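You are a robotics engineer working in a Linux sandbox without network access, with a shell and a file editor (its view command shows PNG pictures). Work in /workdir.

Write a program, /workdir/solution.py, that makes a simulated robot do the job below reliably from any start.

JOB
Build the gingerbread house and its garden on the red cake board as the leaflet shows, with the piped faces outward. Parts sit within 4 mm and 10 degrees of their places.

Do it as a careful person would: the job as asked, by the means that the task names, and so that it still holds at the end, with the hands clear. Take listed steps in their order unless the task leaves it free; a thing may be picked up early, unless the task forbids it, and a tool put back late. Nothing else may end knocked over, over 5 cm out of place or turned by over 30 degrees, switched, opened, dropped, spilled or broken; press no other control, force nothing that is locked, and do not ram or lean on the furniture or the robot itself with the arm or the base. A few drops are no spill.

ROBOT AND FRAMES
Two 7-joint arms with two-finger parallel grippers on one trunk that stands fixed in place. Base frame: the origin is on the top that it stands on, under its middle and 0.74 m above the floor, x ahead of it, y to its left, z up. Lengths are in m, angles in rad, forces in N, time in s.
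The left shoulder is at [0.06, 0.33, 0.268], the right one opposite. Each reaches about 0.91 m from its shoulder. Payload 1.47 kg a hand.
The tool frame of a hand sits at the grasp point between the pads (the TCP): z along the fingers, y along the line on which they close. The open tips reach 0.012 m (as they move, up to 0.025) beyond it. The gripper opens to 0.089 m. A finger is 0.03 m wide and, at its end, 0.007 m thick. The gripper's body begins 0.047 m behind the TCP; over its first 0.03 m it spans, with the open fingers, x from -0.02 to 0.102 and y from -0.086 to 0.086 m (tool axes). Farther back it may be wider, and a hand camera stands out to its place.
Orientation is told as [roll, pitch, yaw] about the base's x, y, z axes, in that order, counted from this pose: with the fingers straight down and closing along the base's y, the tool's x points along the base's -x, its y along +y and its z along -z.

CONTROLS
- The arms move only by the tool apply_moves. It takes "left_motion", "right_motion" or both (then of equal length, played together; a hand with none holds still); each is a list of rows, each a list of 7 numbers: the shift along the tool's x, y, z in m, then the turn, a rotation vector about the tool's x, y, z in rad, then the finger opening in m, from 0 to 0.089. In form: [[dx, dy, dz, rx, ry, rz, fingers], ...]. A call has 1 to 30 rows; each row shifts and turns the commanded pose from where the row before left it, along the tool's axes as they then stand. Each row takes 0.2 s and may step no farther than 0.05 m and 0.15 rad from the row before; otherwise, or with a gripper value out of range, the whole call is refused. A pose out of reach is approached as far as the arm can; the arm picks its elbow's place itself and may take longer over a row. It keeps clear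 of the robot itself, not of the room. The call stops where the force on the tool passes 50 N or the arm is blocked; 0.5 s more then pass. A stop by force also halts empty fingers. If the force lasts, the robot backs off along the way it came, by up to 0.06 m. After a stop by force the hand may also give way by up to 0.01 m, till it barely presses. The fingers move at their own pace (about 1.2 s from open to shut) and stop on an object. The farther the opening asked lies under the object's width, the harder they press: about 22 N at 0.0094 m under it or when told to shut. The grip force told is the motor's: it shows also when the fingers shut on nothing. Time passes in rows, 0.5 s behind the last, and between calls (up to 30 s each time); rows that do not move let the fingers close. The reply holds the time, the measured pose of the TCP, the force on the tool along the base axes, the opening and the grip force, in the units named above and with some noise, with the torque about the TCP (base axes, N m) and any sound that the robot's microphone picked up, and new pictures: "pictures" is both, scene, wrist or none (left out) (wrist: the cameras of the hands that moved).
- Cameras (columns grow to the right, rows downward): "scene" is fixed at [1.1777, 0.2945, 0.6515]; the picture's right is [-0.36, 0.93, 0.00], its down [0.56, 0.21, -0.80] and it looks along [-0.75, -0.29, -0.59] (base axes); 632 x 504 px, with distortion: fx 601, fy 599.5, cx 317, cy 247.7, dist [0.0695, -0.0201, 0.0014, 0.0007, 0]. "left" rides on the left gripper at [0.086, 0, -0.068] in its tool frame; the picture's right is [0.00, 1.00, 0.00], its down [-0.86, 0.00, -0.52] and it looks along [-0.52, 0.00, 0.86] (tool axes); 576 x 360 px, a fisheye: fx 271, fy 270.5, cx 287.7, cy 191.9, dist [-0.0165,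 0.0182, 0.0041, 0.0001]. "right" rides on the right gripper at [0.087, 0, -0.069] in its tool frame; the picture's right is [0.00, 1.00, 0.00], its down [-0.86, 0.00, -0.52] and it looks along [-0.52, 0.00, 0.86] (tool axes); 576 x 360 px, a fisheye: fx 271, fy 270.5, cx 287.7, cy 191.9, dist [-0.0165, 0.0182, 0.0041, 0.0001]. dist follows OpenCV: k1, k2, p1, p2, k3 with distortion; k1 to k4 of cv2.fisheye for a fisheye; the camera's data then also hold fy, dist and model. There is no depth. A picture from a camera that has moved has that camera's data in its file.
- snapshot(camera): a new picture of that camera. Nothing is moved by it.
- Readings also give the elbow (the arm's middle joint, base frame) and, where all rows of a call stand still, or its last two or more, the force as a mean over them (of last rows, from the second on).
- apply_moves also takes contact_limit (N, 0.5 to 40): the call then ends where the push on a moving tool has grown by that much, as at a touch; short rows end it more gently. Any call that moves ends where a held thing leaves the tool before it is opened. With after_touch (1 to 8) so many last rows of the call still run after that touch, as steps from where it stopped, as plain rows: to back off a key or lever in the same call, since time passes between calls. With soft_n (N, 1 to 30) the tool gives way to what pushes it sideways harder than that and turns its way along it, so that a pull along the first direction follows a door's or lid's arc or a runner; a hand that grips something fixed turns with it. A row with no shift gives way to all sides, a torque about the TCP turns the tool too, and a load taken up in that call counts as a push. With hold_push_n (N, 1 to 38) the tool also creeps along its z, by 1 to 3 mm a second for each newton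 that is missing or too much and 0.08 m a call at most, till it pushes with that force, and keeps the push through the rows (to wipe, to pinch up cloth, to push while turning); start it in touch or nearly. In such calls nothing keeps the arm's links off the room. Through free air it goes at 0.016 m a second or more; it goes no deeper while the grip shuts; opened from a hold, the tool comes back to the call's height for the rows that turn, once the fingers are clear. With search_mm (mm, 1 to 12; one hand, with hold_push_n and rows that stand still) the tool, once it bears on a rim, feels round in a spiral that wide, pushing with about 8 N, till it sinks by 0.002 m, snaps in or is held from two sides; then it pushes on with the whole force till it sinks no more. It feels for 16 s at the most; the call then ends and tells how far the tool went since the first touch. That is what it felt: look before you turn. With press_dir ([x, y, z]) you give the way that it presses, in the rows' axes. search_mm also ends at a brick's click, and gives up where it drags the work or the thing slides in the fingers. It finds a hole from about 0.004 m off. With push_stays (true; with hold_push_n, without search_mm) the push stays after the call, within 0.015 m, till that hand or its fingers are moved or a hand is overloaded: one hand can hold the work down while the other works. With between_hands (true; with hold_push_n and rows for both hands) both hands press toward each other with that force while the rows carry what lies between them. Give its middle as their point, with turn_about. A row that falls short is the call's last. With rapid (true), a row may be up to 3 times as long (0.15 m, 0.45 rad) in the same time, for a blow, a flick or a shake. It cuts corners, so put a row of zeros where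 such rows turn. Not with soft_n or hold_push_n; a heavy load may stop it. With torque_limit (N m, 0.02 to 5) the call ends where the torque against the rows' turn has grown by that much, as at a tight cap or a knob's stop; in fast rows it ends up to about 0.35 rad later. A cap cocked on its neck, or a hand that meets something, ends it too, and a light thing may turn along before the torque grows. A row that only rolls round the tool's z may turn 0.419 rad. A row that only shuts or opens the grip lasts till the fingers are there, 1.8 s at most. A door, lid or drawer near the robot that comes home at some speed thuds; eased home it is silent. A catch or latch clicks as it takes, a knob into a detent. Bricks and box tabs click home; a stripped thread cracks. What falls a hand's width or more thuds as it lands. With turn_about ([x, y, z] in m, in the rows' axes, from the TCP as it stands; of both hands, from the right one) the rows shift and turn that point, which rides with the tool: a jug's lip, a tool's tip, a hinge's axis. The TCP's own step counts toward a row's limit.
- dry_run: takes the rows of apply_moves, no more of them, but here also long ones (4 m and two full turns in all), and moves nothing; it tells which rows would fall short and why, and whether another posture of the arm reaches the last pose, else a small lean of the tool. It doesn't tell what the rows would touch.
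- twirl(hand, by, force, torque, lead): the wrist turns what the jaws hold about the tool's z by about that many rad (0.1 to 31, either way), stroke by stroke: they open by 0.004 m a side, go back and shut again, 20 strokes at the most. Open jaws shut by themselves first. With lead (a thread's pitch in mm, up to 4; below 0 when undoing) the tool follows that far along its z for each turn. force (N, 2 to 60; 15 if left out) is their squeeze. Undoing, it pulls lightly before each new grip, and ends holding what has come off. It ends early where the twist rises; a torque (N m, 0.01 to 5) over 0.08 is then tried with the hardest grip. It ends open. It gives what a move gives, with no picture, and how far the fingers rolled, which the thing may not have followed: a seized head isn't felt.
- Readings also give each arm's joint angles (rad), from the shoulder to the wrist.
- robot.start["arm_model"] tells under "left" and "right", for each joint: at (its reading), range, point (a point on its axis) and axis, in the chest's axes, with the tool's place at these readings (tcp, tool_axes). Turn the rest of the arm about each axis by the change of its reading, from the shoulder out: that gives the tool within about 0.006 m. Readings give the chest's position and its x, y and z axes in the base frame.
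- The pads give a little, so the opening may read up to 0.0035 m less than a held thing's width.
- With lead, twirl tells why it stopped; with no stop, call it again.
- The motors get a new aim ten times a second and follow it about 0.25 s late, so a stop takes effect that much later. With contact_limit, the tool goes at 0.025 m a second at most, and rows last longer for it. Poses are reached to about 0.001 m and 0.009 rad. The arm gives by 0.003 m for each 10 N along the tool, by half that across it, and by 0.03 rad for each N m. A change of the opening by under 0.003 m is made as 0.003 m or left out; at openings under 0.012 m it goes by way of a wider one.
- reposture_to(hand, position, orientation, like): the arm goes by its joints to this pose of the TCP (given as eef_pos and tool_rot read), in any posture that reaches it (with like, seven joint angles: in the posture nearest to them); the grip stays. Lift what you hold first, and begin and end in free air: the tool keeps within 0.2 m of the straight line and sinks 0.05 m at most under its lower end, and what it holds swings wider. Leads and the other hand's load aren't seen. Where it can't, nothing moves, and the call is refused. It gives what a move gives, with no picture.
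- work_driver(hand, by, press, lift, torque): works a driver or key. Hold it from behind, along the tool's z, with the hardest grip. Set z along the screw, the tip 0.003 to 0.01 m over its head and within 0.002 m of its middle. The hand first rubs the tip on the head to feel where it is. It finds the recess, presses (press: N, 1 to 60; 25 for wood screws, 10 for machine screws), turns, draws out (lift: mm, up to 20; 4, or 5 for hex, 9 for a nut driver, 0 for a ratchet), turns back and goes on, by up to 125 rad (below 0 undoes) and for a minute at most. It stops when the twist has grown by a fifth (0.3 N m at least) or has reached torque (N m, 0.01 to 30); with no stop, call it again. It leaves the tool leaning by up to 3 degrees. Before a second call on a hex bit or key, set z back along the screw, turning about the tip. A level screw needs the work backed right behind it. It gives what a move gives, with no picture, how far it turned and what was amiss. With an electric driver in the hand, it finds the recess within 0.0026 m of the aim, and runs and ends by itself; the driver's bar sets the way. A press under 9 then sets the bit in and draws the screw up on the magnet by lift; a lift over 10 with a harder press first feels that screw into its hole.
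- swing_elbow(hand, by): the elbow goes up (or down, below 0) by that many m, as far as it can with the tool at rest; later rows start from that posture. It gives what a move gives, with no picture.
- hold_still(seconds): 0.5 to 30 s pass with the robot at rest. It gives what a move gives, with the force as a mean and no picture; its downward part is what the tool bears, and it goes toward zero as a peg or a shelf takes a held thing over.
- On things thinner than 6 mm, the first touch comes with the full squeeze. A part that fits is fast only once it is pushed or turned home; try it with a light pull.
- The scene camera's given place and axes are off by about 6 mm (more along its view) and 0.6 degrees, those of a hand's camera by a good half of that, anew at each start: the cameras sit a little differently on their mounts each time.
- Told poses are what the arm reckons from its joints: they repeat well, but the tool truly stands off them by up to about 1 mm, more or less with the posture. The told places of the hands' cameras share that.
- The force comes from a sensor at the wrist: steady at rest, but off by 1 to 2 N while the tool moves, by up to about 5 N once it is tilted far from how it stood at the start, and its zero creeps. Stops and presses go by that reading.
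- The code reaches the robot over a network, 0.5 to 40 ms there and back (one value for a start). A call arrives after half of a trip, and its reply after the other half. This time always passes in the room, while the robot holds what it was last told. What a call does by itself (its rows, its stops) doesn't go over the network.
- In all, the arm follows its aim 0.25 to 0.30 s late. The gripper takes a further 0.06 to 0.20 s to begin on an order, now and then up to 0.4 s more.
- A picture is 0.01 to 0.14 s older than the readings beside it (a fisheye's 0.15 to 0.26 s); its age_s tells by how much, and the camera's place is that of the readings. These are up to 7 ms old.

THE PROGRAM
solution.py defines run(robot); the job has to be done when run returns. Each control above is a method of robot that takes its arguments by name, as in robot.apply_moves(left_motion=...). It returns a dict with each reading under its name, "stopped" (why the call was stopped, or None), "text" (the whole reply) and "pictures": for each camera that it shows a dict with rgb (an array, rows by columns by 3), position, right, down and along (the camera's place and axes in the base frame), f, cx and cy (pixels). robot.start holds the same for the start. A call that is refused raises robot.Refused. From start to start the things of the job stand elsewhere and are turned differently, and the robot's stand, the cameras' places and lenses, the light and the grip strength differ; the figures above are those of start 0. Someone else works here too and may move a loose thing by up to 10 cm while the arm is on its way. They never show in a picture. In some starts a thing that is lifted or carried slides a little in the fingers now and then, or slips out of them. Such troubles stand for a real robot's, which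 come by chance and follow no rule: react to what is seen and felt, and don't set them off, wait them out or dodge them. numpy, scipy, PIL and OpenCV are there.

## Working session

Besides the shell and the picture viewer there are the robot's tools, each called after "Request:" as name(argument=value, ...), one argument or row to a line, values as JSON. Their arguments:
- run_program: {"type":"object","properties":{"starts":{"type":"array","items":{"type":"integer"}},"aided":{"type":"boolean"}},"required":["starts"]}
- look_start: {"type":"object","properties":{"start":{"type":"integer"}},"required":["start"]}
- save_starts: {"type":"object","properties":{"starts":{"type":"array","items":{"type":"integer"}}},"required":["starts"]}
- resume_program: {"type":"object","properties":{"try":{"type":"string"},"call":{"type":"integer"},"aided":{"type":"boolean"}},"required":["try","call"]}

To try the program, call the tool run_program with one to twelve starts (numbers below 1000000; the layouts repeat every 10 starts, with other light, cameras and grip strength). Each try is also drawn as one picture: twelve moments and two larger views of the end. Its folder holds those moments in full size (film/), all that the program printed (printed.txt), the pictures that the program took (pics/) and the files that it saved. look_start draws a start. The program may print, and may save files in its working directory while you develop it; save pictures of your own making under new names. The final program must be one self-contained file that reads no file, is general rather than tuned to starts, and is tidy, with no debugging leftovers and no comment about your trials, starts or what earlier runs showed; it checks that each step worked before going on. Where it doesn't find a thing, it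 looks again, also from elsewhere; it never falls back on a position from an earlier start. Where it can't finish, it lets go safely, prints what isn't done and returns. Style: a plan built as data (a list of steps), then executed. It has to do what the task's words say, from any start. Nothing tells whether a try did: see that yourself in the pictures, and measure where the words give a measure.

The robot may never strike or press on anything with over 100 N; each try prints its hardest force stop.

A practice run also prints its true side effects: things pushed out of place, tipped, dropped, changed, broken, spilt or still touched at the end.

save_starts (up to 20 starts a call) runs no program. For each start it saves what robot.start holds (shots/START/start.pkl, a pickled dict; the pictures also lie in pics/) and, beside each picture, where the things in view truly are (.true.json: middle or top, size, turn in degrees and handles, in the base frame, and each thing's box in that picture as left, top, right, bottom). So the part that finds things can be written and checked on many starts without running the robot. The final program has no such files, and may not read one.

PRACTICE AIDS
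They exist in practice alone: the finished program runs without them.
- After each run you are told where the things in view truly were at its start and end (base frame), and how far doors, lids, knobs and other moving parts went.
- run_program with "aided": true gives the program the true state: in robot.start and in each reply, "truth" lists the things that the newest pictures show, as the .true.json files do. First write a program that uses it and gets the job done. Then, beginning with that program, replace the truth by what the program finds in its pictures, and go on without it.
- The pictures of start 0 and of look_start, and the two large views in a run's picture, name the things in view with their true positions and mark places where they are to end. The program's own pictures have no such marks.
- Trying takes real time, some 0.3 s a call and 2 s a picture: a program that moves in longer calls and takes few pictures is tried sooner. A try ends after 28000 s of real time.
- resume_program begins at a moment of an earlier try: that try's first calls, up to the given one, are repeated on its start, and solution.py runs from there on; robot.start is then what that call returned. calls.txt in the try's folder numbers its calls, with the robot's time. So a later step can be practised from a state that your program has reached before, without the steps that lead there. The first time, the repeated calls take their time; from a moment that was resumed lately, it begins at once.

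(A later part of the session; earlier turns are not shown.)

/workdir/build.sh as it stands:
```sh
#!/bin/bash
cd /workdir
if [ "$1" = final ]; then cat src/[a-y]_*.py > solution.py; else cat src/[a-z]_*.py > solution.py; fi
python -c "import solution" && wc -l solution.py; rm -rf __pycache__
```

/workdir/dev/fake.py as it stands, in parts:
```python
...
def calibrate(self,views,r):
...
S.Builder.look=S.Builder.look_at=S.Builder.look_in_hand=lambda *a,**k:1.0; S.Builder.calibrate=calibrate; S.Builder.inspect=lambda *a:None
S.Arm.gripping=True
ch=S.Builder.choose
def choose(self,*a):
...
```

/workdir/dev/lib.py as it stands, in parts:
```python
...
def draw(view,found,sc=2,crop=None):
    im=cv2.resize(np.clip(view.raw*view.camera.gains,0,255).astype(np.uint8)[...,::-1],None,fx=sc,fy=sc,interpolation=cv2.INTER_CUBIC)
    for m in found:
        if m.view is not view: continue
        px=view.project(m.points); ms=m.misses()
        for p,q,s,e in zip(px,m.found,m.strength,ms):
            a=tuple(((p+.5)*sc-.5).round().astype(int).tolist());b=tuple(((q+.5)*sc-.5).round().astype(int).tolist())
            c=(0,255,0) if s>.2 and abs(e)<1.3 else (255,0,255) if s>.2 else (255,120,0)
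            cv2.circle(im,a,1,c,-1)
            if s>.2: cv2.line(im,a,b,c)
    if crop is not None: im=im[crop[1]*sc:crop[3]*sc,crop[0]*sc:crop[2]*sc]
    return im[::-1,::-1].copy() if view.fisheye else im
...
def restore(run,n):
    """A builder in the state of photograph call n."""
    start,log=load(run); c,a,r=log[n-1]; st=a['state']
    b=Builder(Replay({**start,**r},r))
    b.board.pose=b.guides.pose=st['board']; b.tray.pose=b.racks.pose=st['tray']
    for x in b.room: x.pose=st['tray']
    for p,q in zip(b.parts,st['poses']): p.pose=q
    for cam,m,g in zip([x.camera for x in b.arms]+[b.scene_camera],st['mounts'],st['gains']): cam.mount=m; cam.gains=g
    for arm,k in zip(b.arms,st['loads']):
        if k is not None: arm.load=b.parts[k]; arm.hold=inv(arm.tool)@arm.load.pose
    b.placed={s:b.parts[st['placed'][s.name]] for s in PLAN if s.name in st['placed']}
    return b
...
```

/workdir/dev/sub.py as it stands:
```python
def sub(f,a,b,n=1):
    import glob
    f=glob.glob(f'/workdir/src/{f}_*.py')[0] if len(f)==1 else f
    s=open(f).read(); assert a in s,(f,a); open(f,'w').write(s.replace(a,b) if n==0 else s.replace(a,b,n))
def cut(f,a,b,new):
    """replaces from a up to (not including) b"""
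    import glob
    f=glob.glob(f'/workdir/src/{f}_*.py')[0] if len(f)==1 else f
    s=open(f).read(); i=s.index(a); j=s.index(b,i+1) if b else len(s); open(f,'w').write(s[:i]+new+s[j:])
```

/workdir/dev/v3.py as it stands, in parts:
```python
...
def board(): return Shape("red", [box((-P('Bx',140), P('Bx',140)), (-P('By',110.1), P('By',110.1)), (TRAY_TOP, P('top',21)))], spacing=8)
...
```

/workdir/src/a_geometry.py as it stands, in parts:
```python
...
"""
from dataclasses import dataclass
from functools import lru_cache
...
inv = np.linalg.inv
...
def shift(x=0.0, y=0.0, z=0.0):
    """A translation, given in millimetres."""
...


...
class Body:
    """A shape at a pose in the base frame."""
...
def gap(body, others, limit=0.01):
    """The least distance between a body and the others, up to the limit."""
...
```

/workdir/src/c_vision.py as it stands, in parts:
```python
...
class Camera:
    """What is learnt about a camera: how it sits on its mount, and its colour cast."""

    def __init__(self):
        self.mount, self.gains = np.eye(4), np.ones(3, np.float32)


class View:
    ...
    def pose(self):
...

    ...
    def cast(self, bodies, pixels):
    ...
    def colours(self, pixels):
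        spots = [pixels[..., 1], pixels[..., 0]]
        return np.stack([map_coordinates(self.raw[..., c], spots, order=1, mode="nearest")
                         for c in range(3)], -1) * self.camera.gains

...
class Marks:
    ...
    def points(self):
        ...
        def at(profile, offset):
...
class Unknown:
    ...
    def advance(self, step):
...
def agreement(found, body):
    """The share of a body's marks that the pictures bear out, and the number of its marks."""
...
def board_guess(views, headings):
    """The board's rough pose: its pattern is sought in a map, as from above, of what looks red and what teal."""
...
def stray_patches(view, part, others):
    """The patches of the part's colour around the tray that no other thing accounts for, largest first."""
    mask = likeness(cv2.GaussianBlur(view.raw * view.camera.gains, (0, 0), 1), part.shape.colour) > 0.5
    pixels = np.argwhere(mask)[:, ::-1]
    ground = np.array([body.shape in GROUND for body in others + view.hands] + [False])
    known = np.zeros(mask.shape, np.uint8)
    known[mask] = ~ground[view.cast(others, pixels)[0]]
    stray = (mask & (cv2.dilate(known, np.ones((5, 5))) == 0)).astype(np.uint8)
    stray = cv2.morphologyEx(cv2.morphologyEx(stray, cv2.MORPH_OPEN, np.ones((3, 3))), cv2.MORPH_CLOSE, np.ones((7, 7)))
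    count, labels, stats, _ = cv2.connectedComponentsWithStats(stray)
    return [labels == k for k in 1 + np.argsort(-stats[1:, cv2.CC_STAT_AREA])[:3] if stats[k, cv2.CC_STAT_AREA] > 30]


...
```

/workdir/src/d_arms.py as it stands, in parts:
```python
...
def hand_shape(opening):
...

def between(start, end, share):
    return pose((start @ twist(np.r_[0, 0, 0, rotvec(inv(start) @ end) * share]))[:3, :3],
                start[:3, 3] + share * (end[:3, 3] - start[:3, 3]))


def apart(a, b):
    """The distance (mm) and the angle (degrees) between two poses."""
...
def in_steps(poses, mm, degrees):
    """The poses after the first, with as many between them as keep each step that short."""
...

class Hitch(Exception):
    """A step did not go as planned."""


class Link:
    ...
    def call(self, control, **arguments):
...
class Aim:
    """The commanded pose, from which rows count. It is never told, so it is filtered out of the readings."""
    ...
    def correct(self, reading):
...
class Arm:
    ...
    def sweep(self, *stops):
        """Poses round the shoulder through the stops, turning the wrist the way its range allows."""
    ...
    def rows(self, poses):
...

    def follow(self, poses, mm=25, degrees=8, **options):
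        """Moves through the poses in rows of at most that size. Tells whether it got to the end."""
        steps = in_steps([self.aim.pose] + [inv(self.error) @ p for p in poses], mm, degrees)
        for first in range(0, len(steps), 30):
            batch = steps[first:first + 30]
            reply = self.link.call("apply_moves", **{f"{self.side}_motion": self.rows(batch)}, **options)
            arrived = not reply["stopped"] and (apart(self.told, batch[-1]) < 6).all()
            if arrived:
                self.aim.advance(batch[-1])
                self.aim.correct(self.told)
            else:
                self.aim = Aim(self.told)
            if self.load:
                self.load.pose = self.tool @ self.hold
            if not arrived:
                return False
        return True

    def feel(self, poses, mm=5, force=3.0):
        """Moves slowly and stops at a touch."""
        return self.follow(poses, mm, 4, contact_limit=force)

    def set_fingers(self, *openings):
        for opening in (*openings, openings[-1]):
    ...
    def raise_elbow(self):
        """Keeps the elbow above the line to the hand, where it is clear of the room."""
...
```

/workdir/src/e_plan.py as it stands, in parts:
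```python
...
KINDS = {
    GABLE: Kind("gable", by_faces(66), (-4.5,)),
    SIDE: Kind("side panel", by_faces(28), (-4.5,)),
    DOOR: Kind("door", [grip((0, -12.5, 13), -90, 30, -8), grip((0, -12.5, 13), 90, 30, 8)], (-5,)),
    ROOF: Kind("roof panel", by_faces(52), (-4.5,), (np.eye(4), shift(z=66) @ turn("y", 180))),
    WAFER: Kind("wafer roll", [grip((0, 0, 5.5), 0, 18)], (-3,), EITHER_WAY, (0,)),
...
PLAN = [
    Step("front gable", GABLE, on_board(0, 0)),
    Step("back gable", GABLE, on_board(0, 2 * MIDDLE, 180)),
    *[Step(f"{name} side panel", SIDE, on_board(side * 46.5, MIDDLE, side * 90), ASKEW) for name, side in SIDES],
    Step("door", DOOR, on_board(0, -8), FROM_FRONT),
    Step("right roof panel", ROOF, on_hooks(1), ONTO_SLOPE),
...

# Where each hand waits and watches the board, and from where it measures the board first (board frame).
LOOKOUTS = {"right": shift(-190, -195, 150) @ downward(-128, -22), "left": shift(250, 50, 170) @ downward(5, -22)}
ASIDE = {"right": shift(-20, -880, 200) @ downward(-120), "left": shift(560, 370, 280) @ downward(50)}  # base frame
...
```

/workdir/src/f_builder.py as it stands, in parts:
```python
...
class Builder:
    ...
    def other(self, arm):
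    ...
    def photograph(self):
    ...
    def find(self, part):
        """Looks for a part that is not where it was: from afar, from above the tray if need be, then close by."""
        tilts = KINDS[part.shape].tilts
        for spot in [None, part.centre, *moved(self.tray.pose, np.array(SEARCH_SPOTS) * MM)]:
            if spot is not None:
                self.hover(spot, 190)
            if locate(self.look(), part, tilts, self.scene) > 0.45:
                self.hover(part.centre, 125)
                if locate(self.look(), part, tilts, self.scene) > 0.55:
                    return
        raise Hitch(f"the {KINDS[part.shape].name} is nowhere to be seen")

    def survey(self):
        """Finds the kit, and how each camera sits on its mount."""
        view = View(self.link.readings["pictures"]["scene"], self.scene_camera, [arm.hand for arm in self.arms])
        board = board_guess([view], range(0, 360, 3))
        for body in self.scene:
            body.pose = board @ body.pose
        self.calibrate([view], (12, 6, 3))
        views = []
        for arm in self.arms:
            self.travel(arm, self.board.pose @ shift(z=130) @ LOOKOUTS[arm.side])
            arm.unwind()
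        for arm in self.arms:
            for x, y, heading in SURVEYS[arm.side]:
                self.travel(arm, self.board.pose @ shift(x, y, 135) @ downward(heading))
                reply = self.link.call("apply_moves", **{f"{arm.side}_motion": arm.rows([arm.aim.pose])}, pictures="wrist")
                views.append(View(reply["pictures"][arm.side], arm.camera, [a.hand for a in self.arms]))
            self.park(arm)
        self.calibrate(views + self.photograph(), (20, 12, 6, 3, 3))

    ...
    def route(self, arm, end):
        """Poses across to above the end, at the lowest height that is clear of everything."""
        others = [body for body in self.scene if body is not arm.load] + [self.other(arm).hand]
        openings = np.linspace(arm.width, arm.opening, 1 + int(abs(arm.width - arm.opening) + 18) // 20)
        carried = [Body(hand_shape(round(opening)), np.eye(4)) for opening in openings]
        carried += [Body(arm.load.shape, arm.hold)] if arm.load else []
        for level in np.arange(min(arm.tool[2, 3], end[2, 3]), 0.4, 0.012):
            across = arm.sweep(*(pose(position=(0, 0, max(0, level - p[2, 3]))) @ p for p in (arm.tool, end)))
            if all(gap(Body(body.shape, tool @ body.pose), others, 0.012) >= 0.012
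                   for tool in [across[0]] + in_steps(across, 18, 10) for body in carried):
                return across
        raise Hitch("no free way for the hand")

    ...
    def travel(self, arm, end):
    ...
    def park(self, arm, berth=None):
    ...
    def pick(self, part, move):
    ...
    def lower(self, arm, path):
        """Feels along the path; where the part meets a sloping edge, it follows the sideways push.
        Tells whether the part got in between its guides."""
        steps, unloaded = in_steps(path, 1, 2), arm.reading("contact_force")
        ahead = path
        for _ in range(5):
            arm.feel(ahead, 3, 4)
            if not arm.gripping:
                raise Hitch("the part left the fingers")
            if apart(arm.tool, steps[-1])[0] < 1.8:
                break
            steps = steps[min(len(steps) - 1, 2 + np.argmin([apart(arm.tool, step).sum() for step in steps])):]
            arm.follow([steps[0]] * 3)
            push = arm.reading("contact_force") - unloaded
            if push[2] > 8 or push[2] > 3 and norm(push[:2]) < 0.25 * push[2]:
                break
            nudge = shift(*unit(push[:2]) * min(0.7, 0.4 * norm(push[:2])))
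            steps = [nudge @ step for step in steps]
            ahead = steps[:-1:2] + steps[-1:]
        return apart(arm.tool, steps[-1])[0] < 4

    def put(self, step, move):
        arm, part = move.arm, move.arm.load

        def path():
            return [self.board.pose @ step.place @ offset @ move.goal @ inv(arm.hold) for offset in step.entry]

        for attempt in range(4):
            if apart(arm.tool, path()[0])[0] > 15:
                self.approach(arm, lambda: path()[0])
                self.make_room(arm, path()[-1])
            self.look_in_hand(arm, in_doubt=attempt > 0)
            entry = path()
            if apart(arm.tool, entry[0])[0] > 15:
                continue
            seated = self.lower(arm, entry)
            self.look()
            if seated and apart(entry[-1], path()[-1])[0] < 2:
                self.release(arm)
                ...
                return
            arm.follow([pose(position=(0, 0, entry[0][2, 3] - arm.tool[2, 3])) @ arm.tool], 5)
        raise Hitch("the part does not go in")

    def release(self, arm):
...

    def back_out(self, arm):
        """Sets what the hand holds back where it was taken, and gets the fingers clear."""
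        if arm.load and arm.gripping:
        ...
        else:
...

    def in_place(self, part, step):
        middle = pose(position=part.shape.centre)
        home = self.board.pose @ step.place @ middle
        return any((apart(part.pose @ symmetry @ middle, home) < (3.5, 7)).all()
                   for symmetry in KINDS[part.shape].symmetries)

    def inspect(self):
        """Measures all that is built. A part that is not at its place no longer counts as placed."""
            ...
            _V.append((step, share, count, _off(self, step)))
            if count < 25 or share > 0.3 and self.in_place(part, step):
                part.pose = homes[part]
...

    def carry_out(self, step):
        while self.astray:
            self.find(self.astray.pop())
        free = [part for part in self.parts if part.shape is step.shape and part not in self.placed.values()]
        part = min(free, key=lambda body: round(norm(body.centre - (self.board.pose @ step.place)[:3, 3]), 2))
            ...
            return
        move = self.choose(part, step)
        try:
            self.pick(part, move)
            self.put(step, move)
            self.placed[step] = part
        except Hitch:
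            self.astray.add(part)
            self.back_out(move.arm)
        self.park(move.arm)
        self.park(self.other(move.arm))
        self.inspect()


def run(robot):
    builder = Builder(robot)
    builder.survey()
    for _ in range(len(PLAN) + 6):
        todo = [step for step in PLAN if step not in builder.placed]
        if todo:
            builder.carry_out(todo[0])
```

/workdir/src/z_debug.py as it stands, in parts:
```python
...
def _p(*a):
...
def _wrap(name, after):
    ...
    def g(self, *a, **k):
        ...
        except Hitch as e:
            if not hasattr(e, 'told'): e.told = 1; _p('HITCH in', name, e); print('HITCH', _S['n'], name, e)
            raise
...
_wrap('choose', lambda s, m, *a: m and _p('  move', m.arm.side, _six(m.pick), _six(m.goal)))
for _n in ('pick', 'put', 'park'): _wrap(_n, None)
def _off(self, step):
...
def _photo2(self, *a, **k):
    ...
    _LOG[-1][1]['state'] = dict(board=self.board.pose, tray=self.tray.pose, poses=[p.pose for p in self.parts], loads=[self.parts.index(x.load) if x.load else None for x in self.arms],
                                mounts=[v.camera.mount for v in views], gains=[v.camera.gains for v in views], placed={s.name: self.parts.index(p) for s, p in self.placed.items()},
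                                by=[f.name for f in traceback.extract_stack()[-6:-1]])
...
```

```bash
cd /workdir/dev && cat > /tmp/e.py <<'E'
import sys; sys.path.insert(0,'/workdir/dev')
from sub import *
cut('d','    def follow(','    def feel(','''    def follow(self, poses, mm=25, degrees=8, **options):
        """Moves through the poses in rows of at most that size. Tells whether it got to the end."""
        steps = in_steps([self.aim.pose] + [inv(self.error) @ p for p in poses], mm, degrees)
        for _ in range(len(steps) // 30 + 3):
            batch = steps[:30]
            stop = self.link.call("apply_moves", **{f"{self.side}_motion": self.rows(batch)}, **options)["stopped"]
            if self.load:
                self.load.pose = self.tool @ self.hold
            if not stop and (apart(self.told, batch[-1]) < 6).all():
                self.aim.advance(batch[-1])
                self.aim.correct(self.told)
                steps = steps[30:]
            else:
                self.aim = Aim(self.told)
                grip_twitched = "left the tool" in (stop or "") and (self.gripping or not self.load)
                if not grip_twitched:
                    break
                steps = in_steps([self.told] + still_ahead(steps, self.told), mm, degrees)
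            if not steps:
                return True
        return False

''')
sub('d','''class Hitch(Exception):''','''def still_ahead(steps, tool, skip=1):
    """The steps that follow the one nearest to the tool; at least the last."""
    return steps[np.argmin([apart(tool, step).sum() for step in steps]) + skip:] or steps[-1:]


class Hitch(Exception):''')
sub('f','steps = steps[min(len(steps) - 1, 2 + np.argmin([apart(arm.tool, step).sum() for step in steps])):]','steps = still_ahead(steps, arm.tool, 2)')
# clearance under loads
cut('f','        carried = [Body(hand_shape','        raise Hitch("no free way','''
        def carried(tool):
            load = [Body(arm.load.shape, shift(z=-slid) @ tool @ arm.hold) for slid in (0, 10) if arm.load]
            return load + [Body(hand_shape(round(opening)), tool) for opening in openings]

        for level in np.arange(min(arm.tool[2, 3], end[2, 3]), 0.4, 0.012):
            across = arm.sweep(*(pose(position=(0, 0, max(0, level - p[2, 3]))) @ p for p in (arm.tool, end)))
            if all(gap(body, others, 0.01) >= 0.01
                   for tool in [across[0]] + in_steps(across, 16, 10) for body in carried(tool)):
                return across
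''')
sub('c','''    """What is learnt about a camera: how it sits on its mount, and its colour cast."""

    def __init__(self):
        self.mount, self.gains = np.eye(4), np.ones(3, np.float32)''','''    """What is learnt about a camera: how it sits on its mount."""

    def __init__(self):
        self.mount = np.eye(4)''')
sub('c','''        return np.stack([map_coordinates(self.raw[..., c], spots, order=1, mode="nearest")
                         for c in range(3)], -1) * self.camera.gains''','''        return np.stack([map_coordinates(self.raw[..., c], spots, order=1, mode="nearest") for c in range(3)], -1)''')
sub('c','view.raw * view.camera.gains','view.raw')
sub('z','gains=[v.camera.gains for v in views], ','')
sub('/workdir/dev/lib.py','view.raw*view.camera.gains','view.raw',0)
sub('/workdir/dev/lib.py',"for cam,m,g in zip([x.camera for x in b.arms]+[b.scene_camera],st['mounts'],st['gains']): cam.mount=m; cam.gains=g","for cam,m in zip([x.camera for x in b.arms]+[b.scene_camera],st['mounts']): cam.mount=m")
cut('f','    def survey(self):','        views = []\n','''    def find_kit(self):
        """Finds the board with the scene camera. Tells whether the picture bears it out."""
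        view = self.photograph()[2]
        motion = board_guess([view], range(0, 360, 3)) @ inv(self.board.pose)
        for body in self.scene:
            body.pose = motion @ body.pose
        return agreement(self.calibrate([view], (12, 6, 3)), self.guides)[0] > 0.6

    def survey(self):
        """Finds the kit, and how each camera sits on its mount."""
        if not self.find_kit():
            for arm in self.arms:
                arm.follow(arm.sweep(*(at_least(0.35, tool) for tool in (arm.tool, ASIDE[arm.side]))))
            self.scene_camera = Camera()
            if not self.find_kit():
                raise Hitch("the board is not to be seen")
''')
sub('f','arm.sweep(*(pose(position=(0, 0, max(0, level - p[2, 3]))) @ p for p in (arm.tool, end)))','arm.sweep(at_least(level, arm.tool), at_least(level, end))')
sub('f','arm.follow([pose(position=(0, 0, entry[0][2, 3] - arm.tool[2, 3])) @ arm.tool], 5)','arm.follow([at_least(entry[0][2, 3], arm.tool)], 5)')
sub('d','''def between(start''','''def at_least(height, tool):
    """The pose, lifted to that height if it is lower."""
    return pose(position=(0, 0, max(0, height - tool[2, 3]))) @ tool


def between(start''')
sub('f','< (3.5, 7)).all()','< (3.8, 9)).all()')
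sub('f','count < 25 or','count < 45 or')
cut('f','        move = self.choose(part, step)\n',None,'''        move = self.choose(part, step)
        self.astray.add(part)
        self.pick(part, move)
        self.put(step, move)
        self.astray.remove(part)
        self.placed[step] = part
        self.park(move.arm)
        self.park(self.other(move.arm))
        self.inspect()

    def clear_hands(self):
        """Leaves both hands empty and away from the work, whatever they were at."""
        for arm in sorted(self.arms, key=lambda arm: arm.tool[2, 3]):
            for way_out in (self.put_back, self.set_down):
                with suppress(Hitch):
                    if arm.load and arm.gripping:
                        way_out(arm)
            with suppress(Hitch):
                self.withdraw(arm)
                self.park(arm)

    def build(self, plan):
        """Takes the steps in their order. Before each, and at the end, it mends what has come undone."""
        tries = dict.fromkeys(plan, TRIES)
        for step in plan + plan[-1:]:
            for due in plan[:plan.index(step) + 1]:
                while due not in self.placed and tries[due]:
                    tries[due] -= 1
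                    try:
                        self.carry_out(due)
                    except Hitch as hitch:
                        print(f"{due.name}: {hitch}")
                        self.clear_hands()
            if step not in self.placed:
                return


def run(robot):
    builder = Builder(robot)
    try:
        builder.survey()
        builder.build(PLAN)
    except Hitch as hitch:
        print(hitch)
    undone = [step.name for step in PLAN if step not in builder.placed]
    print("Not done: " + ", ".join(undone) if undone else "The house and its garden are built.")
''')
cut('f','    def back_out(','    def in_place(','''    def put_back(self, arm):
        arm.raise_elbow()
        self.travel(arm, shift(z=30) @ arm.origin)
        self.lower(arm, [arm.tool, arm.origin])
        self.release(arm)

    def set_down(self, arm):
        arm.feel([pose(position=(0, 0, -arm.load.points[:, 2].min())) @ arm.tool])
        self.release(arm)

    def withdraw(self, arm):
        """Gets empty fingers out from among the things."""
        arm.load = None
        arm.set_fingers(max(arm.width, arm.opening) + 8)
        arm.follow([arm.tool @ shift(z=-40)], 6)

''')
sub('f','''        while self.astray:
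            self.find(self.astray.pop())
''','''        for part in list(self.astray):
            if self.find(part) or part.shape is not step.shape:
                self.astray.remove(part)
            else:
                raise Hitch("the part is nowhere to be seen")
''')
sub('f','''                    return
        raise Hitch(f"the {KINDS[part.shape].name} is nowhere to be seen")''','''                    return True
        return False''')
sub('a','from dataclasses','from contextlib import suppress\nfrom dataclasses')
sub('e','\n# Where each hand waits','TRIES = 5  # for each step\n\n# Where each hand waits')
sub('z',"for _n in ('pick', 'put', 'park')","for _n in ('pick', 'put', 'park', 'put_back', 'set_down')")
sub('z',"_p('HITCH in', name, e); print('HITCH', _S['n'], name, e)","_p('HITCH in', name, e); print('@', _S['n'], name)")
E
python /tmp/e.py && cd .. && ./build.sh && cd dev && sed -i 's/^S.Arm.gripping=True/S.Arm.gripping=True; S.Builder.find_kit=lambda s:(calibrate(s,0,0),True)[1]/' fake.py && python fake.py 3; grep -c PLACED /tmp/log.txt
```

```text
1435 solution.py
The house and its garden are built.
real 15 cpu 16
18
```

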